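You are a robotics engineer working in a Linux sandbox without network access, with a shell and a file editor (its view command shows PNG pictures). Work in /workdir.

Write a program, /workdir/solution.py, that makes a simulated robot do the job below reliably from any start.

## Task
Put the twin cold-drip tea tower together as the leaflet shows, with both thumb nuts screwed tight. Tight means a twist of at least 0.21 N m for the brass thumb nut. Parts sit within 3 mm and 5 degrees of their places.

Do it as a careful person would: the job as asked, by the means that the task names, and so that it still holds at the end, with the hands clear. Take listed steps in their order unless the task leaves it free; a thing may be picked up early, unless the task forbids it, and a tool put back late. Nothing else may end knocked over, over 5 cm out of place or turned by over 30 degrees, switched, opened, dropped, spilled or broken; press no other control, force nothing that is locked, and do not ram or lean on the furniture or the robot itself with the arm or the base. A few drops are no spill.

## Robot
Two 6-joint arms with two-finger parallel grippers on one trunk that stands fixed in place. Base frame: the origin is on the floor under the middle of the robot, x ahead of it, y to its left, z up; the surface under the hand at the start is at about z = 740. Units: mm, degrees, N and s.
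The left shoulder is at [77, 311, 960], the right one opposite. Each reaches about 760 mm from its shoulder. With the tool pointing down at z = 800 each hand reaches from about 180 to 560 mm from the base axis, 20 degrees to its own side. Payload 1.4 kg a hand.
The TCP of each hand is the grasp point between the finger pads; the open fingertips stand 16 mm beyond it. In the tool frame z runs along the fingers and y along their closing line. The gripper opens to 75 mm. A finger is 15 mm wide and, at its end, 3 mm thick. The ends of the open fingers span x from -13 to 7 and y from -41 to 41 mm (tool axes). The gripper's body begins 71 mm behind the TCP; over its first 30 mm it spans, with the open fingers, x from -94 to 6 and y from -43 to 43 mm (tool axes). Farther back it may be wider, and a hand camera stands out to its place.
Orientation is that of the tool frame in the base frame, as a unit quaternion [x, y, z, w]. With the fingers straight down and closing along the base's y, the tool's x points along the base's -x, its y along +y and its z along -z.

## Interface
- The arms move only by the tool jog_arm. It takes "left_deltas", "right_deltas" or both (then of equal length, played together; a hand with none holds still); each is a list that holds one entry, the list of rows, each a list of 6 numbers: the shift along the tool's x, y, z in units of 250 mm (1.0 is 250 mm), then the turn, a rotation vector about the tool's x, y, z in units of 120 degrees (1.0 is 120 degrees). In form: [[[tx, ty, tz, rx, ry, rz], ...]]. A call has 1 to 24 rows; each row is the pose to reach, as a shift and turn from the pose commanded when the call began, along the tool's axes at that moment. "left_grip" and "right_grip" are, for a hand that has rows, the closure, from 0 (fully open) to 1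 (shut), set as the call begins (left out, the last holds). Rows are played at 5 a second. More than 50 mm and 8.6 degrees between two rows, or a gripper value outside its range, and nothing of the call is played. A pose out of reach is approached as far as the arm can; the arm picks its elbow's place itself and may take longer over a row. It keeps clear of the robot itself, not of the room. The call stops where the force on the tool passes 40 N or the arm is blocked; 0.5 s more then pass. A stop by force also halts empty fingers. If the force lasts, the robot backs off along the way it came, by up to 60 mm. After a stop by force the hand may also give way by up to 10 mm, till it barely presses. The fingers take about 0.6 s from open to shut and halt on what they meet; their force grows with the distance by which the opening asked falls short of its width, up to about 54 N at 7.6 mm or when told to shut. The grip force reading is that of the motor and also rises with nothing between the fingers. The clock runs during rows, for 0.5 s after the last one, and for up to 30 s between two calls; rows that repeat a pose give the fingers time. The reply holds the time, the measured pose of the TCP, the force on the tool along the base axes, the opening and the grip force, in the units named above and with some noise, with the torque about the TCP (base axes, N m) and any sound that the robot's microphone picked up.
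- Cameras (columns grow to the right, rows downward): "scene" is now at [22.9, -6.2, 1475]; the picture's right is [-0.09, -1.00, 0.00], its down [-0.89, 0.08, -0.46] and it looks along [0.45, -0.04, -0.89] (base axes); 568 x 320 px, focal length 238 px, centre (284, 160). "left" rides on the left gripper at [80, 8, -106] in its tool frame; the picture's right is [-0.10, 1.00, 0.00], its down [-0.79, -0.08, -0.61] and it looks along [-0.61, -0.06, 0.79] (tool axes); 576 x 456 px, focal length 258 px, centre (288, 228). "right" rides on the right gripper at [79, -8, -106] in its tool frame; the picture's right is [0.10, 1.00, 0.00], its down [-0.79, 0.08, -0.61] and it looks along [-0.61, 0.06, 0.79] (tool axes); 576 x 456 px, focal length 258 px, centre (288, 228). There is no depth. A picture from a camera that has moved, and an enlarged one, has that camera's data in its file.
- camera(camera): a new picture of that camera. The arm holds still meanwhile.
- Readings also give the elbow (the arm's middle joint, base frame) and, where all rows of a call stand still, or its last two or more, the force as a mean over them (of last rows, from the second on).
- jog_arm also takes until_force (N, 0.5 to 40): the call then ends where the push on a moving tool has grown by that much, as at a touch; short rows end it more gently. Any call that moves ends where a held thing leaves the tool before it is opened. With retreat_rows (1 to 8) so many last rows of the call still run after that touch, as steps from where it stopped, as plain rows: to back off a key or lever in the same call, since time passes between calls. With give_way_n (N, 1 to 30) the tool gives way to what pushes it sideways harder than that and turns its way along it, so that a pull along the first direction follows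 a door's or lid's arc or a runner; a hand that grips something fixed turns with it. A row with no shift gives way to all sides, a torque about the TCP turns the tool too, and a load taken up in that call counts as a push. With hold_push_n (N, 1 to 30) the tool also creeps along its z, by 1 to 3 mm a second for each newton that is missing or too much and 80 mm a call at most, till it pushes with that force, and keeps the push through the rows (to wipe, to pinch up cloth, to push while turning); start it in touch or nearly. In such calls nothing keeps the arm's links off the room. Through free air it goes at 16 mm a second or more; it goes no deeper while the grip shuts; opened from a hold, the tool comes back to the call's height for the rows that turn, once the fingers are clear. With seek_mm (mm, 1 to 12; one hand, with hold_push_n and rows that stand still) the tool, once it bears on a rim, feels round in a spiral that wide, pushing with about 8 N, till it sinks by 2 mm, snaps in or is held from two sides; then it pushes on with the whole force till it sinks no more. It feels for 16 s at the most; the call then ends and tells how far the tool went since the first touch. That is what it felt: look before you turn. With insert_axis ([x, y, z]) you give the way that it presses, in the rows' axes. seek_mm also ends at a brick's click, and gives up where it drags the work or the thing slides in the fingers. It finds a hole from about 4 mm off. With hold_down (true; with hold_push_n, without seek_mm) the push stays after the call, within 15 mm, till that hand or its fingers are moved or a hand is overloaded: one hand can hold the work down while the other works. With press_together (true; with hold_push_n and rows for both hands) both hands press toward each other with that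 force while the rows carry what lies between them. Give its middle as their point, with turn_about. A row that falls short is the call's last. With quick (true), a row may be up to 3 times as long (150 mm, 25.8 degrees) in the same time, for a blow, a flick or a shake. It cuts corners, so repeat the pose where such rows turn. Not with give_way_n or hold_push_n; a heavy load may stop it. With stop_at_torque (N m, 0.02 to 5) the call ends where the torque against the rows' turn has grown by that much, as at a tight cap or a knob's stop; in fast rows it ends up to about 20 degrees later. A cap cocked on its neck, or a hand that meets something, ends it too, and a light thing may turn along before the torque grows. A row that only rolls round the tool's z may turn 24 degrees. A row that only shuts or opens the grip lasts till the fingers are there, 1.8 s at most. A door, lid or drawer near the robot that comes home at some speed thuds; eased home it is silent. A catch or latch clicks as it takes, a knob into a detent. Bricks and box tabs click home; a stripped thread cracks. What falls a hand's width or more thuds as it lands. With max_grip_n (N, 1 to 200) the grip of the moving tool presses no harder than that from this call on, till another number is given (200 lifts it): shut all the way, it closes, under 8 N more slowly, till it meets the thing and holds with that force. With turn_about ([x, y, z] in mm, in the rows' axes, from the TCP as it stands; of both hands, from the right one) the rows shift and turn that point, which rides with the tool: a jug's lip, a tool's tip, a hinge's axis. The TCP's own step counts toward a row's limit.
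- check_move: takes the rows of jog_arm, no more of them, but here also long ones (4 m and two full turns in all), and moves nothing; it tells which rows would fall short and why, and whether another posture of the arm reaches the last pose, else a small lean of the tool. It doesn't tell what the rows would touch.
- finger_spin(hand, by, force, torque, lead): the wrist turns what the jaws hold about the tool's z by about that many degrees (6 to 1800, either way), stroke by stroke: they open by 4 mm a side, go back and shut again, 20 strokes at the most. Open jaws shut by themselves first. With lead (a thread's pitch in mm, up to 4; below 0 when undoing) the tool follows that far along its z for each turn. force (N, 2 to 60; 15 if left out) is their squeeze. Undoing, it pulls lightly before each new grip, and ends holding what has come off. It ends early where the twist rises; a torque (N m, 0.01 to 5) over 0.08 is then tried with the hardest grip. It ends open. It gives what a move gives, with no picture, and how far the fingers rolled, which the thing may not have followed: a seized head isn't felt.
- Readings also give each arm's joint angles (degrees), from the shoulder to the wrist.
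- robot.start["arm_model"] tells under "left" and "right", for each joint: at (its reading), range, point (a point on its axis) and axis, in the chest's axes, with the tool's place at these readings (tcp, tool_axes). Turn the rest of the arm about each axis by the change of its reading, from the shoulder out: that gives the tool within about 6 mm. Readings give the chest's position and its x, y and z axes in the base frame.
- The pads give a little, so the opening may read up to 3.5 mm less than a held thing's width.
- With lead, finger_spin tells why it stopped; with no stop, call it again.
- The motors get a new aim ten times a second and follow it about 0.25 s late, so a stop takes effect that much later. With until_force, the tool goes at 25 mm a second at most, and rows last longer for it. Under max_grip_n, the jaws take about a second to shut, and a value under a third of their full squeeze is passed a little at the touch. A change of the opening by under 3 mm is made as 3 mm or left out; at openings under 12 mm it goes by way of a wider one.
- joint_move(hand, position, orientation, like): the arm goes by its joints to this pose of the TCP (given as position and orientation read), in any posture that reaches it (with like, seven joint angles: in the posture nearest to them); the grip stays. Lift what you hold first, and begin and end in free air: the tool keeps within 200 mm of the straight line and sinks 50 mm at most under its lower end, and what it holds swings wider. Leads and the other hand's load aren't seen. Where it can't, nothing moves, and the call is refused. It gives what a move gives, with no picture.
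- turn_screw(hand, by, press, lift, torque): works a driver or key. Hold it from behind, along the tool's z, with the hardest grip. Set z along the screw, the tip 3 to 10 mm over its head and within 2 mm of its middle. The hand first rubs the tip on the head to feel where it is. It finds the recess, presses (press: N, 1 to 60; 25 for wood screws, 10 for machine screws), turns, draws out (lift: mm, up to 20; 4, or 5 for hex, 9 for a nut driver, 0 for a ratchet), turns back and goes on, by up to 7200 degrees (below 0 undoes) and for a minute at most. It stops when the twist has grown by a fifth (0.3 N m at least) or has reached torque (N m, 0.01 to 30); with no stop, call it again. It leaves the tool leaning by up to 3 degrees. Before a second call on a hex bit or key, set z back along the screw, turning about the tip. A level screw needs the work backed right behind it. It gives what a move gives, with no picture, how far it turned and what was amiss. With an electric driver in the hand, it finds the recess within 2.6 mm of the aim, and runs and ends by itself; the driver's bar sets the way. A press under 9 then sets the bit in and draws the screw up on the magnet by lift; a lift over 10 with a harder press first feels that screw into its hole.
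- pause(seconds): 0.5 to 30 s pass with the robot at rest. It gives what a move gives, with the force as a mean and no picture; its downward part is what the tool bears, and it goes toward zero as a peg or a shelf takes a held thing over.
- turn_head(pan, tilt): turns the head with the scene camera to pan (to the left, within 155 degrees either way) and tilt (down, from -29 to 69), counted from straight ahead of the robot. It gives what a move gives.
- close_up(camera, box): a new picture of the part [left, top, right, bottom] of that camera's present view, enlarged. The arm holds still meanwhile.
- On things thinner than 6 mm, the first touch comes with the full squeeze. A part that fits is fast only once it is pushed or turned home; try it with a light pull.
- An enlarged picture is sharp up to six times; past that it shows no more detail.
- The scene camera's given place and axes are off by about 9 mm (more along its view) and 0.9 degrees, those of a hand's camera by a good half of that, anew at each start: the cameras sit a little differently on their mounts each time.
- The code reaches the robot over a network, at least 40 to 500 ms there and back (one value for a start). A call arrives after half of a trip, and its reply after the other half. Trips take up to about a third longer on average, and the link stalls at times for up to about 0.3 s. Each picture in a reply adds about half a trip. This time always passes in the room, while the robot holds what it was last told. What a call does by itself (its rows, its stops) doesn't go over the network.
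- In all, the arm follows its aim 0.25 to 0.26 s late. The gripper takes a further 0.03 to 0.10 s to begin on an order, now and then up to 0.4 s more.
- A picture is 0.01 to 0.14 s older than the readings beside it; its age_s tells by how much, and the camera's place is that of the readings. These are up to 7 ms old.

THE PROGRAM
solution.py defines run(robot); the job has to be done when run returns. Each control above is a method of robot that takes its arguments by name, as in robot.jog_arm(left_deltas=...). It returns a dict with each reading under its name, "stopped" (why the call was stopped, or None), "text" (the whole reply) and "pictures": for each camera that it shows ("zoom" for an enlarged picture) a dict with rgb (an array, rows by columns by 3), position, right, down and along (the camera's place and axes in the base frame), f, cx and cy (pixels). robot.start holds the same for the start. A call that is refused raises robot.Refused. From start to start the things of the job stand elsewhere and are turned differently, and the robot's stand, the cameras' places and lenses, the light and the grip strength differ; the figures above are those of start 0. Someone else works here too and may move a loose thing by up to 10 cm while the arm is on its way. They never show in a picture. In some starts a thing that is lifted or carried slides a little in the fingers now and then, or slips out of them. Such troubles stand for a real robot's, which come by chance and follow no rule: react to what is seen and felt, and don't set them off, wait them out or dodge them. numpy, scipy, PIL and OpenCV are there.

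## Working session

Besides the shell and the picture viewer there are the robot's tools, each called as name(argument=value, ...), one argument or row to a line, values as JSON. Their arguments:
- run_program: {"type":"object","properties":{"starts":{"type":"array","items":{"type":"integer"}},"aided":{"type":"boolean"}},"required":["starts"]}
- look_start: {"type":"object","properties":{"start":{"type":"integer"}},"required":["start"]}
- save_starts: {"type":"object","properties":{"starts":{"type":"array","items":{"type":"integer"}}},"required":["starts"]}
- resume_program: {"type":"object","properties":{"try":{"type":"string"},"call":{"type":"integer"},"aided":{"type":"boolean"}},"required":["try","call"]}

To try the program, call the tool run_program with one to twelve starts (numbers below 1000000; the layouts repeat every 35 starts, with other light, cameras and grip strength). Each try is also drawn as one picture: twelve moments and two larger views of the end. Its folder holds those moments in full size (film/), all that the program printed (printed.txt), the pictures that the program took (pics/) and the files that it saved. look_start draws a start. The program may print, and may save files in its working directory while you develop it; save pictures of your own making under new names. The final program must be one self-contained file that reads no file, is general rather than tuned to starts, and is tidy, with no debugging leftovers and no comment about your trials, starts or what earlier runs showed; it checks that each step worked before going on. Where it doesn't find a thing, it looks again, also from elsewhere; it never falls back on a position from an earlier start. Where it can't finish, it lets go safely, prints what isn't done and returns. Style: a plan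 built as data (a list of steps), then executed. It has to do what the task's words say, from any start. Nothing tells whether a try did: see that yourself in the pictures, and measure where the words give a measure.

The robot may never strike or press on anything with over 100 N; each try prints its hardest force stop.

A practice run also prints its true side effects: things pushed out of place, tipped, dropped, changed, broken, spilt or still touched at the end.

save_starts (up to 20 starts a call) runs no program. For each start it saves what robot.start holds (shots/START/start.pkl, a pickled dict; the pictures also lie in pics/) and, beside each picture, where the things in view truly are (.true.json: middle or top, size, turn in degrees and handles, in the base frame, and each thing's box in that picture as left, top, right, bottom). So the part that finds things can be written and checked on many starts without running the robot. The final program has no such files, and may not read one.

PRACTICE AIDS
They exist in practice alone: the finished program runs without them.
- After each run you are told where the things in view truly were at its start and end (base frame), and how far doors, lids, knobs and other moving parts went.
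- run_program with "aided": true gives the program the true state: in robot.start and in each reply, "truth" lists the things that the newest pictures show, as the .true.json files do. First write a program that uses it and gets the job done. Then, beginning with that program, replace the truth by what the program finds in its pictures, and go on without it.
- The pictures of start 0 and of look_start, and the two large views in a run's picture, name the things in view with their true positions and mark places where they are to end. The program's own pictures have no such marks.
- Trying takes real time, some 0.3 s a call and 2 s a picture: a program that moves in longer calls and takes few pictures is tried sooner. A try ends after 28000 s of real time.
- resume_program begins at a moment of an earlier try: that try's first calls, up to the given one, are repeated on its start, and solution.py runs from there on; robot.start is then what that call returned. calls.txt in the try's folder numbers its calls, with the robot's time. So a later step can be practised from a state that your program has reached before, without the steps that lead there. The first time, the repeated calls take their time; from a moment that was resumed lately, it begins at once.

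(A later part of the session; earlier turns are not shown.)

run_program(
  starts=[37,70,46,59],
  aided=true,
)

```text
start 37: the program ran to its end; ended at 590 s after 293 calls; force stops 0; side effects: none; picture: runs/027_start37/film.png
truly, at the start (base frame, mm): slate tower base middle [368.0, -30.0, 872.0], turned 55.0 degrees; walnut shelf middle [192.0, 308.0, 758.0], turned -91.0 degrees; walnut shelf middle [282.0, 306.0, 758.0], turned -91.0 degrees; bamboo spacer middle [401.0, 388.0, 798.0], turned -80.0 degrees; bamboo spacer middle [421.0, 270.0, 798.0], turned -80.0 degrees; glass flask middle [279.0, -241.0, 779.0], turned -101.0 degrees; amber leaf chamber middle [535.0, -348.0, 776.0], turned 141.0 degrees; steel filter middle [202.0, -215.0, 774.0], turned -171.0 degrees; blue water tank middle [410.0, -227.0, 792.0], turned -90.0 degrees; walnut lid middle [192.0, -341.0, 749.0], turned 24.0 degrees; bamboo spacer middle [411.0, 329.0, 798.0], turned -80.0 degrees; bamboo spacer middle [432.0, 211.0, 798.0], turned -80.0 degrees; glass flask middle [303.0, -343.0, 779.0], turned 149.0 degrees; amber leaf chamber middle [418.0, -591.0, 776.0], turned -43.0 degrees; steel filter middle [306.0, -470.0, 774.0], turned 9.0 degrees; blue water tank middle [497.0, -235.0, 786.0], turned -14.0 degrees
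truly, at the end (base frame, mm): slate tower base middle [368.0, -30.0, 872.0], turned 55.0 degrees; walnut shelf middle [192.0, 308.0, 758.0], turned -91.0 degrees; walnut shelf middle [282.0, 306.0, 758.0], turned -91.0 degrees; bamboo spacer middle [401.0, 388.0, 798.0], turned -80.0 degrees; bamboo spacer middle [432.0, 62.0, 812.0], turned -125.0 degrees; glass flask middle [276.0, -239.0, 779.0], turned -99.0 degrees; amber leaf chamber middle [535.0, -348.0, 776.0], turned 141.0 degrees; steel filter middle [202.0, -215.0, 774.0], turned -171.0 degrees; blue water tank middle [410.0, -227.0, 792.0], turned -90.0 degrees; walnut lid middle [192.0, -341.0, 749.0], turned 24.0 degrees; drip needle middle [481.0, 280.0, 790.0], turned -80.0 degrees; bamboo spacer middle [411.0, 329.0, 798.0], turned -80.0 degrees; bamboo spacer middle [302.0, -121.0, 812.0], turned -155.0 degrees; glass flask middle [392.0, 7.0, 796.0], turned -142.0 degrees; amber leaf chamber middle [418.0, -591.0, 776.0], turned -43.0 degrees; steel filter middle [306.0, -470.0, 774.0], turned 9.0 degrees

start 70: the program ran to its end; ended at 3482 s after 1401 calls; force stops 0; side effects: none; picture: runs/027_start70/film.png
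truly, at the start (base frame, mm): slate tower base middle [440.0, -2.0, 872.0], turned -40.0 degrees; walnut shelf middle [234.0, 265.0, 758.0], turned -85.0 degrees; walnut shelf middle [324.0, 273.0, 758.0], turned -85.0 degrees; bamboo spacer middle [451.0, 358.0, 798.0], turned -82.0 degrees; bamboo spacer middle [467.0, 239.0, 798.0], turned -82.0 degrees; glass flask middle [250.0, -71.0, 779.0], turned -9.0 degrees; amber leaf chamber middle [662.0, -458.0, 776.0], turned -46.0 degrees; steel filter middle [360.0, -232.0, 774.0], turned 120.0 degrees; blue water tank middle [647.0, -367.0, 786.0], turned 55.0 degrees; walnut lid middle [248.0, -352.0, 749.0], turned 17.0 degrees; drip needle middle [526.0, 247.0, 790.0], turned -82.0 degrees; bamboo spacer middle [459.0, 299.0, 798.0], turned -82.0 degrees; bamboo spacer middle [474.0, 180.0, 798.0], turned -82.0 degrees; glass flask middle [372.0, -522.0, 779.0], turned 97.0 degrees; amber leaf chamber middle [489.0, -510.0, 776.0], turned 68.0 degrees; steel filter middle [264.0, -204.0, 774.0], turned 105.0 degrees
truly, at the end (base frame, mm): slate tower base middle [440.0, -2.0, 872.0], turned -40.0 degrees; walnut shelf middle [440.0, -3.0, 980.0], turned -40.0 degrees; walnut shelf middle [440.0, -1.0, 868.0], turned -40.0 degrees; bamboo spacer middle [354.0, 70.0, 924.0], turned -145.0 degrees; bamboo spacer middle [354.0, 70.0, 812.0], turned -130.0 degrees; glass flask middle [406.0, 26.0, 796.0], turned -33.0 degrees; amber leaf chamber middle [406.0, 29.0, 890.0], turned 4.0 degrees; blue water tank middle [475.0, -31.0, 1012.0], turned 119.0 degrees; walnut lid middle [325.0, -176.0, 749.0], turned 165.0 degrees; drip needle middle [526.0, 247.0, 790.0], turned -82.0 degrees; bamboo spacer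 middle [525.0, -74.0, 924.0], turned -174.0 degrees; bamboo spacer middle [525.0, -74.0, 812.0], turned -131.0 degrees; glass flask middle [474.0, -31.0, 796.0], turned -169.0 degrees; amber leaf chamber middle [474.0, -29.0, 890.0], turned 163.0 degrees; steel filter middle [406.0, 30.0, 913.0], turned 82.0 degrees; blue water tank middle [414.0, 40.0, 1032.0], turned -95.0 degrees

start 46: the program ran to its end; ended at 526 s after 273 calls; force stops 0; side effects: drip shelf0 is still touched; picture: runs/027_start46/film.png
truly, at the start (base frame, mm): slate tower base middle [472.0, -17.0, 872.0], turned 93.0 degrees; walnut shelf middle [336.0, 320.0, 758.0], turned -94.0 degrees; walnut shelf middle [425.0, 314.0, 758.0], turned -94.0 degrees; bamboo spacer middle [510.0, 358.0, 798.0], turned -92.0 degrees; bamboo spacer middle [505.0, 238.0, 798.0], turned -92.0 degrees; glass flask middle [595.0, -150.0, 779.0], turned 27.0 degrees; amber leaf chamber middle [451.0, -410.0, 776.0], turned 167.0 degrees; steel filter middle [359.0, -369.0, 774.0], turned -171.0 degrees; blue water tank middle [617.0, 42.0, 786.0], turned -75.0 degrees; walnut lid middle [337.0, -469.0, 749.0], turned -88.0 degrees; drip needle middle [565.0, 236.0, 790.0], turned -92.0 degrees; bamboo spacer middle [508.0, 298.0, 798.0], turned -92.0 degrees; bamboo spacer middle [503.0, 178.0, 798.0], turned -92.0 degrees; glass flask middle [469.0, -304.0, 779.0], turned 23.0 degrees; amber leaf chamber middle [653.0, -497.0, 776.0], turned -156.0 degrees; steel filter middle [310.0, -233.0, 774.0], turned -118.0 degrees
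truly, at the end (base frame, mm): slate tower base middle [472.0, -17.0, 872.0], turned 93.0 degrees; walnut shelf middle [473.0, -17.0, 1016.0], turned 93.0 degrees; walnut shelf middle [425.0, 314.0, 758.0], turned -94.0 degrees; bamboo spacer middle [510.0, 358.0, 798.0], turned -92.0 degrees; bamboo spacer middle [467.0, 95.0, 812.0], turned -117.0 degrees; glass flask middle [471.0, 28.0, 796.0], turned -19.0 degrees; amber leaf chamber middle [451.0, -410.0, 776.0], turned 167.0 degrees; steel filter middle [359.0, -369.0, 774.0], turned -171.0 degrees; blue water tank middle [617.0, 42.0, 786.0], turned -75.0 degrees; walnut lid middle [337.0, -469.0, 749.0], turned -88.0 degrees; bamboo spacer middle [477.0, -128.0, 812.0], turned -132.0 degrees; glass flask middle [474.0, -62.0, 796.0], turned 71.0 degrees; amber leaf chamber middle [653.0, -497.0, 776.0], turned -156.0 degrees; steel filter middle [310.0, -233.0, 774.0], turned -118.0 degrees; blue water tank middle [744.0, -342.0, 786.0], turned 68.0 degrees; walnut lid middle [459.0, -569.0, 749.0], turned -82.0 degrees

start 59: the program ran to its end; ended at 686 s after 416 calls; force stops 0; side effects: none; picture: runs/027_start59/film.png
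truly, at the start (base frame, mm): slate tower base middle [427.0, -39.0, 872.0], turned -80.0 degrees; walnut shelf middle [239.0, 268.0, 758.0], turned -77.0 degrees; walnut shelf middle [326.0, 289.0, 758.0], turned -77.0 degrees; bamboo spacer middle [435.0, 379.0, 798.0], turned -80.0 degrees; bamboo spacer middle [455.0, 261.0, 798.0], turned -80.0 degrees; glass flask middle [248.0, 52.0, 779.0], turned -46.0 degrees; amber leaf chamber middle [221.0, -187.0, 776.0], turned -119.0 degrees; steel filter middle [320.0, -436.0, 774.0], turned 144.0 degrees; blue water tank middle [572.0, -243.0, 771.0], turned -50.0 degrees; drip needle middle [514.0, 271.0, 790.0], turned -80.0 degrees; bamboo spacer middle [445.0, 320.0, 798.0], turned -80.0 degrees; bamboo spacer middle [465.0, 201.0, 798.0], turned -80.0 degrees; glass flask middle [217.0, -415.0, 779.0], turned 17.0 degrees; amber leaf chamber middle [542.0, -558.0, 776.0], turned 106.0 degrees; steel filter middle [264.0, -301.0, 774.0], turned 167.0 degrees; blue water tank middle [574.0, -344.0, 786.0], turned 173.0 degrees
truly, at the end (base frame, mm): slate tower base middle [427.0, -39.0, 872.0], turned -80.0 degrees; walnut shelf middle [238.0, 267.0, 758.0], turned -77.0 degrees; walnut shelf middle [428.0, -40.0, 868.0], turned -80.0 degrees; bamboo spacer middle [435.0, 379.0, 798.0], turned -80.0 degrees; bamboo spacer middle [407.0, 71.0, 812.0], turned -115.0 degrees; glass flask middle [434.0, -82.0, 796.0], turned 9.0 degrees; amber leaf chamber middle [198.0, -137.0, 767.0], turned -140.0 degrees; steel filter middle [320.0, -436.0, 774.0], turned 144.0 degrees; blue water tank middle [572.0, -243.0, 771.0], turned -50.0 degrees; walnut lid middle [297.0, -535.0, 749.0], turned -135.0 degrees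; drip needle middle [514.0, 271.0, 790.0], turned -80.0 degrees; bamboo spacer middle [445.0, 320.0, 798.0], turned -80.0 degrees; bamboo spacer middle [447.0, -149.0, 812.0], turned -86.0 degrees; glass flask middle [418.0, 6.0, 796.0], turned -44.0 degrees; amber leaf chamber middle [437.0, -83.0, 890.0], turned 161.0 degrees; steel filter middle [264.0, -301.0, 774.0], turned 167.0 degrees
```

```bash
cd /workdir; cat > dev/brief.sh <<'E'
for d in "$@"; do echo "== $d"; grep -vE '^  #' $d/out.txt | grep -v '^STEP' | awk '/^CK/{l=$0;next}{if(l)print l;l="";print}' | cut -c1-200; done
E
bash dev/brief.sh runs/027_*
```

```text
== runs/027_start37
CK done 2 [#156 t325 real393 cpu58 655MB]
fit part: flask at -45 mm along, 17 mm up: the fingers missed the flask
fit part: flask at -45 mm along, 17 mm up: the fingers missed the flask
CK done 3 [#242 t500 real584 cpu89 655MB]
fit part: flask at 45 mm along, 17 mm up: the flask is not where it was
fit part: flask at 45 mm along, 17 mm up: no hand can take the part to its place
fit part: flask at 45 mm along, 17 mm up: no hand can take the part to its place
fit part: flask at 45 mm along, 17 mm up: no hand can take the part to its place
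fit part: flask at 45 mm along, 17 mm up: no hand can take the part to its place
fit part: flask at 45 mm along, 17 mm up: no hand can take the part to its place
fit part: flask at 45 mm along, 17 mm up: no hand can take the part to its place
fit part: flask at 45 mm along, 17 mm up: no hand can take the part to its place
GAVE UP
END [#293 t534 real711 cpu145 655MB]
== runs/027_start46
CK done 3 [#173 t327 real421 cpu58 569MB]
fit part: flask at 45 mm along, 17 mm up: the flask has moved
CK done 4 [#233 t440 real562 cpu69 569MB]
fit part: shelf at 0 mm along, 122 mm up: a move is out of the left arm's reach
fit part: shelf at 0 mm along, 122 mm up: there is no place to put the shelf down
fit part: shelf at 0 mm along, 122 mm up: there is no place to put the shelf down
fit part: shelf at 0 mm along, 122 mm up: there is no place to put the shelf down
fit part: shelf at 0 mm along, 122 mm up: there is no place to put the shelf down
fit part: shelf at 0 mm along, 122 mm up: there is no place to put the shelf down
fit part: shelf at 0 mm along, 122 mm up: there is no place to put the shelf down
fit part: shelf at 0 mm along, 122 mm up: there is no place to put the shelf down
GAVE UP
Traceback (most recent call last):
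  File "solution.py", line 2168, in run
    print('GAVE UP');free_hands(rig,PLAN[k]);break
                     ~~~~~~~~~~^^^^^^^^^^^^^
  File "solution.py", line 2050, in free_hands
    set_aside(rig, hand)
    ~~~~~~~~~^^^^^^^^^^^
  File "solution.py", line 1739, in set_aside
    raise Trouble(f"there is no place to put the {part.kind} down")
<run_path>.Trouble: there is no place to put the shelf down

END [#273 t526 real673 cpu80 569MB]
== runs/027_start59
CK done 0 [#69 t114 real132 cpu30 606MB]
fit part: spacer at -112 mm along, 22 mm up: the spacer has moved
fit part: spacer at -112 mm along, 22 mm up: the fingers missed the spacer
fit part: spacer at -112 mm along, 22 mm up: the fingers missed the spacer
CK done 5 [#297 t527 real678 cpu98 606MB]
   STOP 307 jog_arm stopped in row 7 (left hand): the held thing left the tool; the commanded pose is now the measured one
   TEXT 307 ['stopped in row 7 (left hand): the held thing left the tool; the commanded pose is now the measured one']
fit part: chamber at -45 mm along, 114 mm up: stopped in row 7 (left hand): the held thing left the tool; the commanded pose is now the measured one
CK done 6 [#350 t613 real794 cpu114 606MB]
fit part: chamber at 45 mm along, 114 mm up: no hand can take the part to its place
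fit part: chamber at 45 mm along, 114 mm up: no hand can take the part to its place
fit part: chamber at 45 mm along, 114 mm up: no hand can take the part to its place
fit part: chamber at 45 mm along, 114 mm up: no hand can take the part to its place
fit part: chamber at 45 mm along, 114 mm up: no hand can take the part to its place
fit part: chamber at 45 mm along, 114 mm up: no hand can take the part to its place
fit part: chamber at 45 mm along, 114 mm up: no hand can take the part to its place
fit part: chamber at 45 mm along, 114 mm up: no hand can take the part to its place
GAVE UP
END [#416 t626 real913 cpu171 606MB]
== runs/027_start70
CK done 4 [#204 t497 real595 cpu70 684MB]
   STOP 216 jog_arm stopped in row 5 (left hand): the held thing left the tool; the commanded pose is now the measured one
   TEXT 216 ['stopped in row 5 (left hand): the held thing left the tool; the commanded pose is now the measured one']
fit part: shelf at 0 mm along, 122 mm up: stopped in row 5 (left hand): the held thing left the tool; the commanded pose is now the measured one
CK done 8 [#395 t917 real1179 cpu113 684MB]
fit part: filter at 45 mm along, 139 mm up: the fingers missed the filter
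CK done 11 [#524 t1203 real1676 cpu151 684MB]
fit part: shelf at 0 mm along, 234 mm up: a move is out of the left arm's reach
CK done 14 [#712 t1621 real2563 cpu190 684MB]
   STOP 815 jog_arm stopped in row 4 (right hand): the torque grew by the amount asked; the commanded pose is now the measured one
   TEXT 815 ['stopped in row 4 (right hand): the torque grew by the amount asked; the commanded pose is now the measured one']
   STOP 820 jog_arm stopped in row 4 (right hand): the torque grew by the amount asked; the commanded pose is now the measured one
   TEXT 820 ['stopped in row 4 (right hand): the torque grew by the amount asked; the commanded pose is now the measured one']
CK done 15 [#825 t2017 real3681 cpu198 684MB]
   STOP 947 jog_arm stopped in row 4 (left hand): the torque grew by the amount asked; the commanded pose is now the measured one
   TEXT 947 ['stopped in row 4 (left hand): the torque grew by the amount asked; the commanded pose is now the measured one']
   STOP 952 jog_arm stopped in row 4 (left hand): the torque grew by the amount asked; the commanded pose is now the measured one
   TEXT 952 ['stopped in row 4 (left hand): the torque grew by the amount asked; the commanded pose is now the measured one']
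CK done 19 [#1071 t2710 real4796 cpu241 684MB]
fit part: lid at 45 mm along, 311 mm up: the right arm fell short
fit part: lid at 45 mm along, 311 mm up: the right arm fell short
fit part: lid at 45 mm along, 311 mm up: the left arm fell short
fit part: lid at 45 mm along, 311 mm up: the right arm fell short
fit part: lid at 45 mm along, 311 mm up: the right arm fell short
fit part: lid at 45 mm along, 311 mm up: jog_arm was refused: row 1 steps farther than a row can; nothing moved
fit part: lid at 45 mm along, 311 mm up: the right arm fell short
fit part: lid at 45 mm along, 311 mm up: jog_arm was refused: row 1 steps farther than a row can; nothing moved
GAVE UP
END [#1401 t3481 real6354 cpu298 684MB]
```

```bash
cd /workdir; ls; wc -l src/*; ls runs | tail -8; free -m
```

```text
build.py
dev
k0.py
old
pics
runs
shots
solution.py
src
start0
t.py
tr.py
   106 src/10_geometry.py
   215 src/20_shapes.py
   256 src/30_fitting.py
   111 src/40_arm.py
   391 src/50_rig.py
   162 src/60_survey.py
   192 src/65_calibration.py
   197 src/70_grasps.py
   366 src/80_skills.py
    82 src/90_plan.py
  2078 total
023_start17
024_start17
025_start17
026_start17
027_start37
027_start46
027_start59
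027_start70
               total        used        free      shared  buff/cache   available
Mem:            3984         323        3504          13         383        3660
Swap:              0           0           0
```

```bash
cd /workdir; cat src/10_geometry.py src/20_shapes.py src/30_fitting.py
```

```text
"""Builds the twin cold-drip tea tower.

The program calibrates its cameras and arms against the things on the table, then works through
PLAN. Every part is found by fitting its outline to pictures, fetched along collision-checked
paths, seated while the cameras watch it, and checked before the next step begins.
Lengths are in mm; poses are 4 x 4 matrices in the base frame.
"""
import functools
import itertools
from typing import Callable, NamedTuple

import cv2
import numpy as np
from scipy.sparse.csgraph import dijkstra
from scipy.spatial import ConvexHull
from scipy.spatial.transform import Rotation

# ---------------------------------------------------------------------------- poses

DEG = np.pi / 180
UP = np.array([0.0, 0.0, 1.0])
TABLE = 740.0


def pose(turn=np.eye(3), at=(0, 0, 0)):
    matrix = np.zeros(np.broadcast_shapes(np.shape(turn)[:-2], np.shape(at)[:-1]) + (4, 4))
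    matrix[..., :3, :3], matrix[..., :3, 3], matrix[..., 3, 3] = turn, at, 1
    return matrix


def shift(x, y, z):
    return pose(at=(x, y, z))


def rotation(vector):
    return cv2.Rodrigues(np.asarray(vector, float))[0]


def spin(axis, angle):
    matrix, a, b = np.zeros(np.shape(angle) + (4, 4)), (axis + 1) % 3, (axis + 2) % 3
    matrix[..., axis, axis] = matrix[..., 3, 3] = 1
    matrix[..., a, a] = matrix[..., b, b] = np.cos(angle)
    matrix[..., b, a], matrix[..., a, b] = np.sin(angle), -np.sin(angle)
    return matrix


def inverse(T):
    back = np.swapaxes(T[..., :3, :3], -1, -2)
    return pose(back, -(back @ T[..., :3, 3:])[..., 0])


def nudge(twist):
    return pose(rotation(twist[3:]), twist[:3])


def twist_of(T):
    return np.r_[T[:3, 3], Rotation.from_matrix(T[:3, :3]).as_rotvec()]


def apply(T, points):
    return np.asarray(points, float) @ np.swapaxes(T[..., :3, :3], -1, -2) + (T[:3, 3] if T.ndim == 2 else T[..., None, :3, 3])


def moved(T, offset):
    return pose(T[..., :3, :3], T[..., :3, 3] + offset)


def blend(A, B, share):
    turn = twist_of(inverse(A) @ B)[3:] * share
    return pose(A[:3, :3] @ rotation(turn), A[:3, 3] + (B[:3, 3] - A[:3, 3]) * share)


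def unit(v):
    return v / np.maximum(np.linalg.norm(v, axis=-1, keepdims=True), 1e-9)


def angle_between(a, b):
    return np.arccos(np.clip(unit(a) @ unit(b), -1, 1))


def turn_onto(a, b):
    """The shortest rotation that takes direction a to direction b."""
    return rotation(unit(np.cross(a, b)) * angle_between(a, b))


def heading(T):
    return np.arctan2(T[1, 0], T[0, 0])


def skew(v):
    return np.array([[0, -v[2], v[1]], [v[2], 0, -v[0]], [-v[1], v[0], 0]])


def distinct(points, gap, count):
    """Indices of up to count points, early ones first, that keep a gap between them."""
    free, kept = np.ones(len(points), bool), []
    while free.any() and len(kept) < count:
        kept.append(free.argmax())
        free &= np.linalg.norm(points - points[kept[-1]], axis=1) > gap
    return kept


def spread(shifts, turns):
    """Standard deviations of a pose (mm, degrees) as a matrix that maps unit noise to a twist."""
    sigma = np.r_[np.broadcast_to(shifts, 3), np.broadcast_to(turns, 3) * DEG]
    return np.diag(sigma)[:, sigma > 0]


# ---------------------------------------------------------------------------- shapes

FACES = 14


def padded(planes):
    return np.vstack([planes, np.repeat(planes[-1:], FACES - len(planes), 0)])


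class Shape:
    """Visible edges (circles, sides of cones, straight lines) and convex solids of a rigid thing."""

    def __init__(self):
        self.rings, self.walls, self.lines = np.zeros((0, 4)), np.zeros((0, 6)), np.zeros((0, 2, 3))
        self.planes, self.corners, self.see_through = np.zeros((0, FACES, 4)), [], 0.6

    def ring(self, radius, z, at=(0, 0)):
        self.rings = np.vstack([self.rings, [*at, z, radius]])
        return self

    def line(self, a, b):
        self.lines = np.vstack([self.lines, [[a, b]]])
        return self

    def solid(self, planes, corners):
        self.planes = np.vstack([self.planes, [padded(planes)]])
        self.corners.append(np.array(corners, float))
        return self

    def lathe(self, outline, rings=(), at=(0, 0)):
        """A turned body; outline and rings are (radius, height) pairs."""
        around = np.arange(12) * np.pi / 6
        c, s = np.cos(around), np.sin(around)
        for (r0, z0), (r1, z1) in zip(outline, outline[1:]):
            if z1 > z0:
                self.walls = np.vstack([self.walls, [*at, z0, r0, z1, r1]])
                slope = (r1 - r0) / (z1 - z0)
                sides = np.c_[c, s, -slope + 0 * c, slope * z0 - 0.98 * r0 - c * at[0] - s * at[1]]
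                corners = [np.c_[at[0] + r * c, at[1] + r * s, z + 0 * c] for r, z in ((r0, z0), (r1, z1))]
                self.solid(np.vstack([sides / np.hypot(1, slope), [[0, 0, -1, z0], [0, 0, 1, -z1]]]), np.vstack(corners))
        for radius, z in rings:
            self.ring(radius, z, at)
        return self

    def lined(self, radius, low, high, wall):
        """Adds the inner face of a transparent wall."""
        self.walls, self.see_through = np.vstack([self.walls, [0, 0, low, radius - wall, high, radius - wall]]), wall + 0.6
        return self.ring(radius - wall, high)

    def join(self, shape, T):
        """Adds another shape that stands upright at a pose."""
        x, y, z = apply(T, shape.centre()) - shape.centre()
        for ring in shape.rings:
            self.rings = np.vstack([self.rings, [*apply(T, ring[:3]), ring[3]]])
        for wall in shape.walls:
            self.walls = np.vstack([self.walls, wall + (x, y, z, 0, z, 0)])
        self.lines = np.vstack([self.lines, apply(T, shape.lines)])
        self.planes = np.vstack([self.planes, grown(shape.planes_at(T), self.see_through - shape.see_through)])
        self.corners += [apply(T, corners) for corners in shape.corners]
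        return self

    def hull(self, corners):
        return self.solid(np.unique(ConvexHull(corners).equations.round(4), axis=0), corners)

    def box(self, xs, ys, zs, edges=True):
        corners = np.array(list(itertools.product(xs, ys, zs)), float)
        for a, b in itertools.combinations(corners, 2):
            if edges and (a != b).sum() == 1:
                self.line(a, b)
        return self.hull(corners)

    @functools.cache
    def centre(self):
        corners = np.vstack(self.corners)
        return (corners.min(0) + corners.max(0)) / 2

    @functools.cache
    def core(self):
        """Points well inside the bulkiest solid."""
        corners = max(self.corners, key=lambda c: ConvexHull(c).volume)
        shares = np.random.default_rng(0).dirichlet(np.full(len(corners), 2 / len(corners)), 30)
        return 0.9 * shares @ corners + 0.1 * corners.mean(0)

    @functools.cache
    def skin(self, step):
        """Points about a step apart on the surface."""
        points = list(self.corners)
        for corners in self.corners:
            for triangle in corners[ConvexHull(corners).simplices]:
                n = int(2 * np.linalg.norm(np.ptp(triangle, axis=0)) / step) + 1
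                i, j = np.tril_indices(n + 1)
                points.append(np.c_[n - i, j, i - j] @ triangle / n)
        points = np.vstack(points)
        return points[distinct(points, 0.8 * step, len(points))]

    def planes_at(self, T):
        return self.planes @ inverse(T)

    def contour(self, eye, step):
        """Points about a step apart on the edges as seen from eye, their tangents and edge numbers."""
        points, tangents = [], []
        segments = list(self.lines)
        for x, y, z0, r0, z1, r1 in self.walls:
            radius_at_eye = r0 + (r1 - r0) * (eye[2] - z0) / (z1 - z0)
            cosine = radius_at_eye / max(np.hypot(eye[0] - x, eye[1] - y), 1e-6)
            if abs(cosine) < 0.97:
                for a in np.arctan2(eye[1] - y, eye[0] - x) + np.arccos(cosine) * np.array([-1, 1]):
                    segments.append(np.array([[x + r * np.cos(a), y + r * np.sin(a), z] for r, z in ((r0, z0), (r1, z1))]))
        for a, b in segments:
            count = int(min(np.linalg.norm(b - a) / step, 40))
            points.append(a + (b - a) * ((np.arange(count) + 1) / (count + 1))[:, None])
            tangents.append(np.tile(unit(b - a), (count, 1)))
        for x, y, z, radius in self.rings:
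            a = np.linspace(0, 2 * np.pi, int(np.clip(2 * np.pi * radius / step, 8, 48)), endpoint=False)
            points.append(np.c_[x + radius * np.cos(a), y + radius * np.sin(a), z + 0 * a])
            tangents.append(np.c_[-np.sin(a), np.cos(a), 0 * a])
        edges = np.repeat(np.arange(len(points)), [len(p) for p in points])
        return np.vstack(points), np.vstack(tangents), edges


def hidden(points, eye, planes):
    """Which points lie behind one of the convex solids, seen from eye."""
    if not len(planes) or not len(points):
        return np.zeros(len(points), bool)
    at_eye = (planes[..., :3] @ eye + planes[..., 3]).astype(np.float32)
    at_point = (planes[..., :3] @ points.T + planes[..., 3:]).astype(np.float32)
    near = ~((at_eye > 0) & (at_point.min(2) > 0)).any(1)
    at_eye, at_point = at_eye[near][..., None], at_point[near]
    rise = at_eye - at_point
    crossing = -at_point / np.where(np.abs(rise) < 1e-6, 1e-6, rise)
    enters = np.where(rise <= -1e-6, crossing, 0).max(1)
    leaves = np.where(rise > -1e-6, crossing, 1).min(1)
    return (np.maximum(enters, 0) < np.minimum(leaves, 1)).any(0)


def grown(planes, margin):
    return planes - np.array([0, 0, 0, margin])


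ROD_X, SEAT_X, SLAB, ROD_TOP = 112.0, 45.0, 22.0, 264.0
SIDES = (-1, 1)


def base_shape():
    shape = Shape().box((-135, 135), (-55, 55), (0, SLAB))
    for side in SIDES:
        shape.lathe([(3.95, SLAB), (3.95, 160), (3.95, 240), (3.7, 262), (3.1, ROD_TOP)], [(3.0, ROD_TOP)], (side * ROD_X, 0))
        shape.ring(26.7, SLAB, (side * SEAT_X, 0))
    return shape


def shelf_shape():
    shape = Shape().box((-130, 130), (-28, 28), (0, 12))
    for side, z in itertools.product(SIDES, (0, 12)):
        shape.ring(4.8, z, (side * ROD_X, 0)).ring(12, z, (side * SEAT_X, 0))
    return shape


def vessel_shape(radius, height, wall):
    outline = [(7.8, 0), (10.9, 5), (10.9, 20), (radius - 1.8, 20), (radius, 22), (radius, height)]
    return Shape().lathe(outline, [(7.8, 0), (radius - 1.8, 20), (radius, height)]).lined(radius, 26, height, wall)


def leaflet_shape():
    corners = [(-212, 2, 3), (212, 2, 3), (212, 155, 265), (-212, 155, 265)]
    shape = Shape().hull(np.array(corners + [(-212, 175, 0), (212, 175, 0)], float))
    for k in range(4):
        shape.line(corners[k - 1], corners[k])
    return shape


SHAPES = {
    "base": base_shape(),
    "shelf": shelf_shape(),
    "spacer": Shape().lathe([(11.92, 0), (11.92, 100)], [(11.92, 0), (11.92, 100), (5.9, 0), (5.9, 100)]),
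    "flask": Shape().lathe([(25.2, 0), (29, 9), (29, 50), (20, 70), (21, 79)], [(25.2, 0), (21, 79), (17.9, 79)]),
    "chamber": vessel_shape(23, 72, 3),
    "tank": vessel_shape(28, 92, 2),
    "filter": Shape().lathe([(18.5, 1.4), (18.5, 5), (2, 5), (2, 52), (6.45, 52), (6.45, 66.5), (5, 68)],
                            [(18.5, 1.4), (18.5, 5), (6.45, 52), (5, 68)]),
    "lid": Shape().lathe([(24.5, 0), (24.5, 6.5), (28.5, 6.5), (28.5, 19)], [(28.5, 6.5), (28.5, 19), (5.4, 19)]),
    "nut": Shape().lathe([(14.7, 0), (14.7, 16)], [(14.7, 0), (14.7, 16), (4.1, 0), (4.1, 16)]),
    "needle": Shape().lathe([(2, 0), (2, 77), (8.8, 77), (8.8, 93), (7.3, 95)], [(8.8, 77), (7.3, 95)]),
    "caddy": Shape().box((-125, 125), (-25, 85), (0, 8)).box((-125, 125), (35, 85), (8, 80)),
    "rack": Shape().box((-148, 148), (-35, 35), (0, 28)),
    "leaflet": leaflet_shape(),
}
# The things that are not round, and the headings in degrees at which they are looked for.
BULKY = {"base": (0, 180), "shelf": (0, 180), "rack": (0, 180), "caddy": (-180, 0), "leaflet": (-130, -50)}


class Thing:
    """Something at a pose. Once it belongs to the tower, its seat is its proper pose on the base."""

    def __init__(self, shape, T, kind=None):
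        self.shape, self.T, self.kind, self.seat = shape, T, kind, None

    def planes(self):
        return self.shape.planes_at(self.T)

    def corners(self):
        return apply(self.T, np.vstack(self.shape.corners))

    def centre(self):
        return apply(self.T, self.shape.centre())


def standing(T):
    return T[2, 2] > np.cos(12 * DEG)


def planes_of(things):
    return np.vstack([np.zeros((0, FACES, 4))] + [thing.planes() for thing in things])


# ---------------------------------------------------------------------------- fitting outlines to pictures

class View:
    """A picture with its lens, and the solids of the robot that hide things in it."""

    def __init__(self, rgb, f, centre, blockers=np.zeros((0, FACES, 4))):
        self.rgb, self.f, self.centre, self.blockers = rgb, f, np.array(centre) - 0.5, blockers
        self.size = np.array(rgb.shape[1::-1])
        self.forget()
        self.grain = max(0.35, np.median(np.linalg.norm(np.diff(self.smooth()[::3], axis=1), axis=2)))

    def forget(self):
        self._smooth, self._lines = None, {}

    def smooth(self):
        if self._smooth is None:
            self._smooth = cv2.GaussianBlur(self.rgb.astype(np.float32), (0, 0), 0.6)
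        return self._smooth

    def line_field(self, blur):
        """Direction of the edge at each pixel as a doubled angle, with a length that tends to 1 on clear edges."""
        if 0 not in self._lines:
            image = cv2.GaussianBlur(self.smooth(), (0, 0), 0.6)
            gx, gy = (cv2.Sobel(image, -1, *d, scale=1 / 8) for d in ((1, 0), (0, 1)))
            xx, yy, xy = (np.einsum("ijk,ijk->ij", a, b) for a, b in ((gx, gx), (gy, gy), (gx, gy)))
            self._lines[0] = np.dstack([xx - yy, 2 * xy]) / (xx + yy + np.float32(1.2 * self.grain) ** 2)[..., None]
        if blur not in self._lines:
            self._lines[blur] = cv2.GaussianBlur(self._lines[0], (0, 0), blur) * np.float32(np.hypot(1, blur / 1.5))
        return self._lines[blur]

    def project(self, local):
        return local[..., :2] / np.maximum(local[..., 2:], 1) * self.f + self.centre

    def inside(self, pixels, border=3):
        return ((pixels >= border) & (pixels <= self.size - 1 - border)).all(-1)

    def visible(self, camera, local, solids):
        """Which points, given in the camera's frame, are in the picture with nothing before them."""
        keep = self.inside(self.project(local)) & (local[:, 2] > 18)
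        keep[keep] = ~hidden(local[keep], np.zeros(3), np.vstack([solids @ camera, self.blockers]))
        return keep

    def outline(self, camera, shape, T, others, spacing=5):
        """The visible points of a shape's edges, their normals in the picture, their edge numbers, and pixels per mm."""
        relative = inverse(camera) @ T
        scale = self.f / np.linalg.norm(apply(relative, shape.centre()))
        points, tangents, edges = shape.contour(inverse(relative)[:3, 3], spacing / scale)
        local = apply(relative, points)
        along = self.project(apply(relative, points + 0.1 * tangents)) - self.project(local)
        keep = self.visible(camera, local, np.vstack([grown(shape.planes_at(T), -shape.see_through), grown(others, -0.6)]))
        keep &= np.linalg.norm(along, axis=1) * np.abs(local[:, 2]) > 0.015 * self.f
        return points[keep], unit(along[keep])[:, ::-1] * (1, -1), edges[keep], scale

    def tints(self, pixels):
        """Logarithms of red and of blue over green."""
        x, y = np.moveaxis(np.clip(pixels + 0.5, 0, self.size - 1).astype(np.int32), -1, 0)
        logs = np.log(self.smooth()[y, x] + 4)
        return logs[..., ::2] - logs[..., 1:2]

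    def table_tint(self, pixels):
        tints = self.tints(pixels)
        return np.median(tints[np.abs(tints - np.median(tints, 0)).max(1) < 0.3], 0)

    def match(self, pixels, normals, blur=0):
        """How well edges run through the pixels; the last axes are samples and coordinates."""
        field = self.line_field(blur).reshape(-1, 2)
        x = np.clip(pixels[..., 0] + 0.5, 0, self.size[0] - 1).astype(np.int32)
        y = np.clip(pixels[..., 1] + 0.5, 0, self.size[1] - 1).astype(np.int32)
        doubled = np.c_[normals[:, 0] ** 2 - normals[:, 1] ** 2, 2 * normals[:, 0] * normals[:, 1]].astype(np.float32)
        found = np.take(field, y * self.size[0] + x, axis=0)
        return found.reshape(*found.shape[:-2], -1) @ doubled.ravel() / len(normals)

    def edge_offsets(self, pixels, normals, reach):
        """Distance along each normal to the nearest clear edge, and how clear that edge is (0 to 1)."""
        steps = np.arange(-np.ceil(reach) - 1.5, np.ceil(reach) + 1.6, 0.5)
        along = np.c_[-normals[:, 1], normals[:, 0]]
        grid = pixels[:, None] + steps[:, None] * normals[:, None]
        colours = sum(cv2.remap(self.smooth(), (grid + k * along[:, None]).astype(np.float32), None,
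                                cv2.INTER_LINEAR, borderMode=cv2.BORDER_REPLICATE) for k in (-2, -1, 0, 1, 2)) / 5
        slope = np.linalg.norm(colours[:, 3:] - colours[:, :-3], axis=2) / 1.5
        slope = (slope[:, 1:] + slope[:, :-1]) / 2
        steps = steps[2:-2]
        left, middle, right = slope[:, :-2], slope[:, 1:-1], slope[:, 2:]
        clear = middle ** 2 / (middle ** 2 + (2 * self.grain) ** 2)
        merit = np.where((middle >= left) & (middle > right),
                         clear * middle ** 0.3 * np.exp(-0.5 * (steps[1:-1] / (0.6 * reach)) ** 2), 0)
        best = np.arange(len(pixels)), merit.argmax(1)
        bend = np.minimum(left[best] - 2 * middle[best] + right[best], -1e-6)
        offsets = steps[1:-1][best[1]] + np.clip(0.25 * (left[best] - right[best]) / bend, -0.25, 0.25)
        return offsets, np.where(merit[best] > 0, clear[best], 0)


class Node:
    """A pose: its parent's, then a fixed step, then a twist made of the unknowns in columns."""

    def __init__(self, parent, step, columns=None, basis=None):
        self.parent, self.step, self.columns, self.basis = parent, step, columns, basis


def under(parent, node):
    """The same chain of steps and unknowns, hung from another node."""
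    return parent if node is None else Node(under(parent, node.parent), node.step, node.columns, node.basis)


class Sighting:
    """One shape in one picture, and what its edges say about the pose between them."""

    def __init__(self, view, camera, node, shape, others, slack):
        self.view, self.camera, self.node, self.shape, self.others, self.slack = view, camera, node, shape, others, slack
        self.points, self.quality, self.count, self.used = None, 0.0, 0, False


class Adjustment:
    """Least-squares estimate of linked poses from outlines in pictures. All unknowns have unit priors."""

    def __init__(self):
        self.x, self.sightings, self.cache = np.zeros(0), [], {}
        self.random = np.random.default_rng(0)

    def unknowns(self, count):
        self.x, self.cache = np.r_[self.x, np.zeros(count)], {}
        return np.arange(len(self.x) - count, len(self.x))

    def node(self, step, basis=None, parent=None):
        return Node(parent, step, None if basis is None else self.unknowns(basis.shape[1]), basis)

    def evaluate(self, node):
        """The node's pose, and the derivative of its twist about the base origin by the unknowns."""
        if node is None:
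            return np.eye(4), np.zeros((6, len(self.x)))
        if node not in self.cache:
            T, slope = self.evaluate(node.parent)
            T = T @ node.step
            if node.basis is not None:
                before, T, slope = T[:3, :3], T @ nudge(node.basis @ self.x[node.columns]), slope.copy()
                turns = (before + T[:3, :3]) / 2 @ node.basis[3:]
                slope[:, node.columns] += np.vstack([before @ node.basis[:3] + skew(T[:3, 3]) @ turns, turns])
            self.cache[node] = T, slope
        return self.cache[node]

    def pose(self, node):
        return self.evaluate(node)[0]

    def relative_slope(self, s):
        return self.evaluate(s.node)[1] - self.evaluate(s.camera)[1]

    def project(self, s):
        """Pixels of the sighting's points and their derivatives by a twist about the base origin."""
        camera, world = self.pose(s.camera), apply(self.pose(s.node), s.points)
        local = apply(inverse(camera), world)
        depth = np.maximum(local[:, 2:], 1)
        by_point = np.stack([camera[:3, k] - camera[:3, 2] * local[:, k:k + 1] / depth for k in (0, 1)], 1)
        by_point *= (s.view.f / depth)[..., None]
        return s.view.project(local), np.concatenate([by_point, np.cross(world[:, None], by_point)], 2)

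    def sample(self, s):
        s.points, s.normals, s.edges, s.scale = s.view.outline(self.pose(s.camera), s.shape, self.pose(s.node), s.others)
        s.count = len(s.points)
        return s.count >= 12

    def measure(self, s, reach):
        s.used = self.sample(s)
        s.quality = 0.0
        if s.used:
            pixels = self.project(s)[0]
            offsets, s.clear = s.view.edge_offsets(pixels, s.normals, reach)
            s.targets = pixels + offsets[:, None] * s.normals
            s.tolerance = np.hypot(0.35 * reach, s.slack * s.scale)
            s.quality = np.mean(s.clear * np.exp(-0.5 * offsets ** 2 / (0.8 ** 2 + (2 * s.slack * s.scale) ** 2)))

    def normal_equations(self):
        matrix, vector = np.eye(len(self.x)), -self.x
        for s in self.sightings:
            if s.used:
                pixels, slopes = self.project(s)
                misses, rows = ((s.targets - pixels) * s.normals).sum(1), np.einsum("ij,ijk->ik", s.normals, slopes)
                trust = s.clear ** 2 / (1 + (misses / s.tolerance) ** 2) ** 2
                shared = (0.2 ** 2 + (s.slack * s.scale) ** 2) * np.bincount(s.edges, trust)[s.edges]
                weighted = rows.T * (trust / (0.4 ** 2 + shared))
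                relative = self.relative_slope(s)
                matrix += relative.T @ (weighted @ rows) @ relative
                vector = vector + relative.T @ (weighted @ misses)
        return matrix, vector

    def solve(self, rounds=2):
        for _ in range(rounds):
            self.x, self.cache = self.x + np.linalg.solve(*self.normal_equations()), {}

    def covariance(self):
        return np.linalg.inv(self.normal_equations()[0])

    def doubt(self, node, point=(0, 0, 0), against=None):
        """Standard deviation in mm of a point on the node along its worst direction."""
        T, slope = self.evaluate(node)
        slope = slope - self.evaluate(against)[1]
        rows = slope[:3] - skew(apply(T, point)) @ slope[3:]
        return np.sqrt(np.linalg.eigvalsh(rows @ self.covariance() @ rows.T)[-1])

    def search(self, s, again=True):
        """Estimates, within what is not yet known, at which the outline meets the edges best."""
        before = self.x
        if not self.sample(s):
            return [before]
        covariance, relative = self.covariance(), self.relative_slope(s)
        pick = slice(None, None, max(1, s.count // 120))
        pixels, slopes = (a[pick] for a in self.project(s))
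        flat = slopes.reshape(-1, 6)
        metric = np.linalg.cholesky(flat.T @ flat / len(pixels) + 1e-9 * np.eye(6)).T @ relative
        variances, axes = np.linalg.eigh(metric @ covariance @ metric.T)
        sigmas = np.sqrt(np.maximum(variances, 1e-9))
        if sigmas[-1] < 0.6:
            return [before]
        modes = covariance @ metric.T @ axes / sigmas
        shifts = (flat @ relative @ modes).astype(np.float32)
        trials = self.random.normal(size=(int(np.clip(40 * sigmas[-1] * sigmas[-2], 150, 2500)), 6)) * 1.3
        trials[0] = 0
        for blur in [b for b in (5, 2.5, 1.2) if b < 0.5 * sigmas[-1]] + [0, 0, 0]:
            places = pixels.astype(np.float32) + (trials.astype(np.float32) @ shifts.T).reshape(len(trials), -1, 2)
            trials = trials[np.argsort(0.004 * (trials ** 2).sum(1) - s.view.match(places, s.normals[pick], blur))]
            peaks = trials[distinct(trials * sigmas, 2 + blur, 6)]
            best, scatter = np.vstack([trials[:6], peaks]), np.minimum(0.7, max(0.5, 0.6 * blur) / sigmas)
            trials = np.vstack([best, np.repeat(best, 25, 0) + self.random.normal(size=(25 * len(best), 6)) * scatter])
        if again and np.linalg.norm(peaks[0] * sigmas) > 12:
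            self.x, self.cache = before + modes @ peaks[0], {}
            return self.search(s, False)[:2] + [before]
        peaks = np.vstack([peaks[:2], np.zeros(6)])
        return [before + modes @ peak for peak in peaks[distinct(peaks * sigmas, 1.5, 3)]]

    def see(self, view, camera, node, shape, others, slack=0.15, least=0.3):
        """Adds a sighting and updates the estimate; takes it back if the outline is not in the picture."""
        s = Sighting(view, camera, node, shape, others, slack)
        before, known, outcomes = self.x, self.normal_equations()[0], []
        starts = self.search(s)
        self.sightings.append(s)
        for start in starts:
            self.x, self.cache = start, {}
            for reach in (3, 2):
                self.measure(s, reach)
                self.solve()
            self.measure(s, 2)
            outcomes.append((s.quality - 0.003 * (self.x - before) @ known @ (self.x - before), self.x))
        self.x, self.cache = max(outcomes, key=lambda outcome: outcome[0])[1], {}
        self.measure(s, 2)
        if s.quality < least:
            self.sightings.pop()
            s.used, self.x, self.cache = False, before, {}
        return s

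    def polish(self, rounds=1):
        for _ in range(rounds):
            for s in self.sightings:
                self.measure(s, 2)
                s.view.forget()
            self.solve()
```

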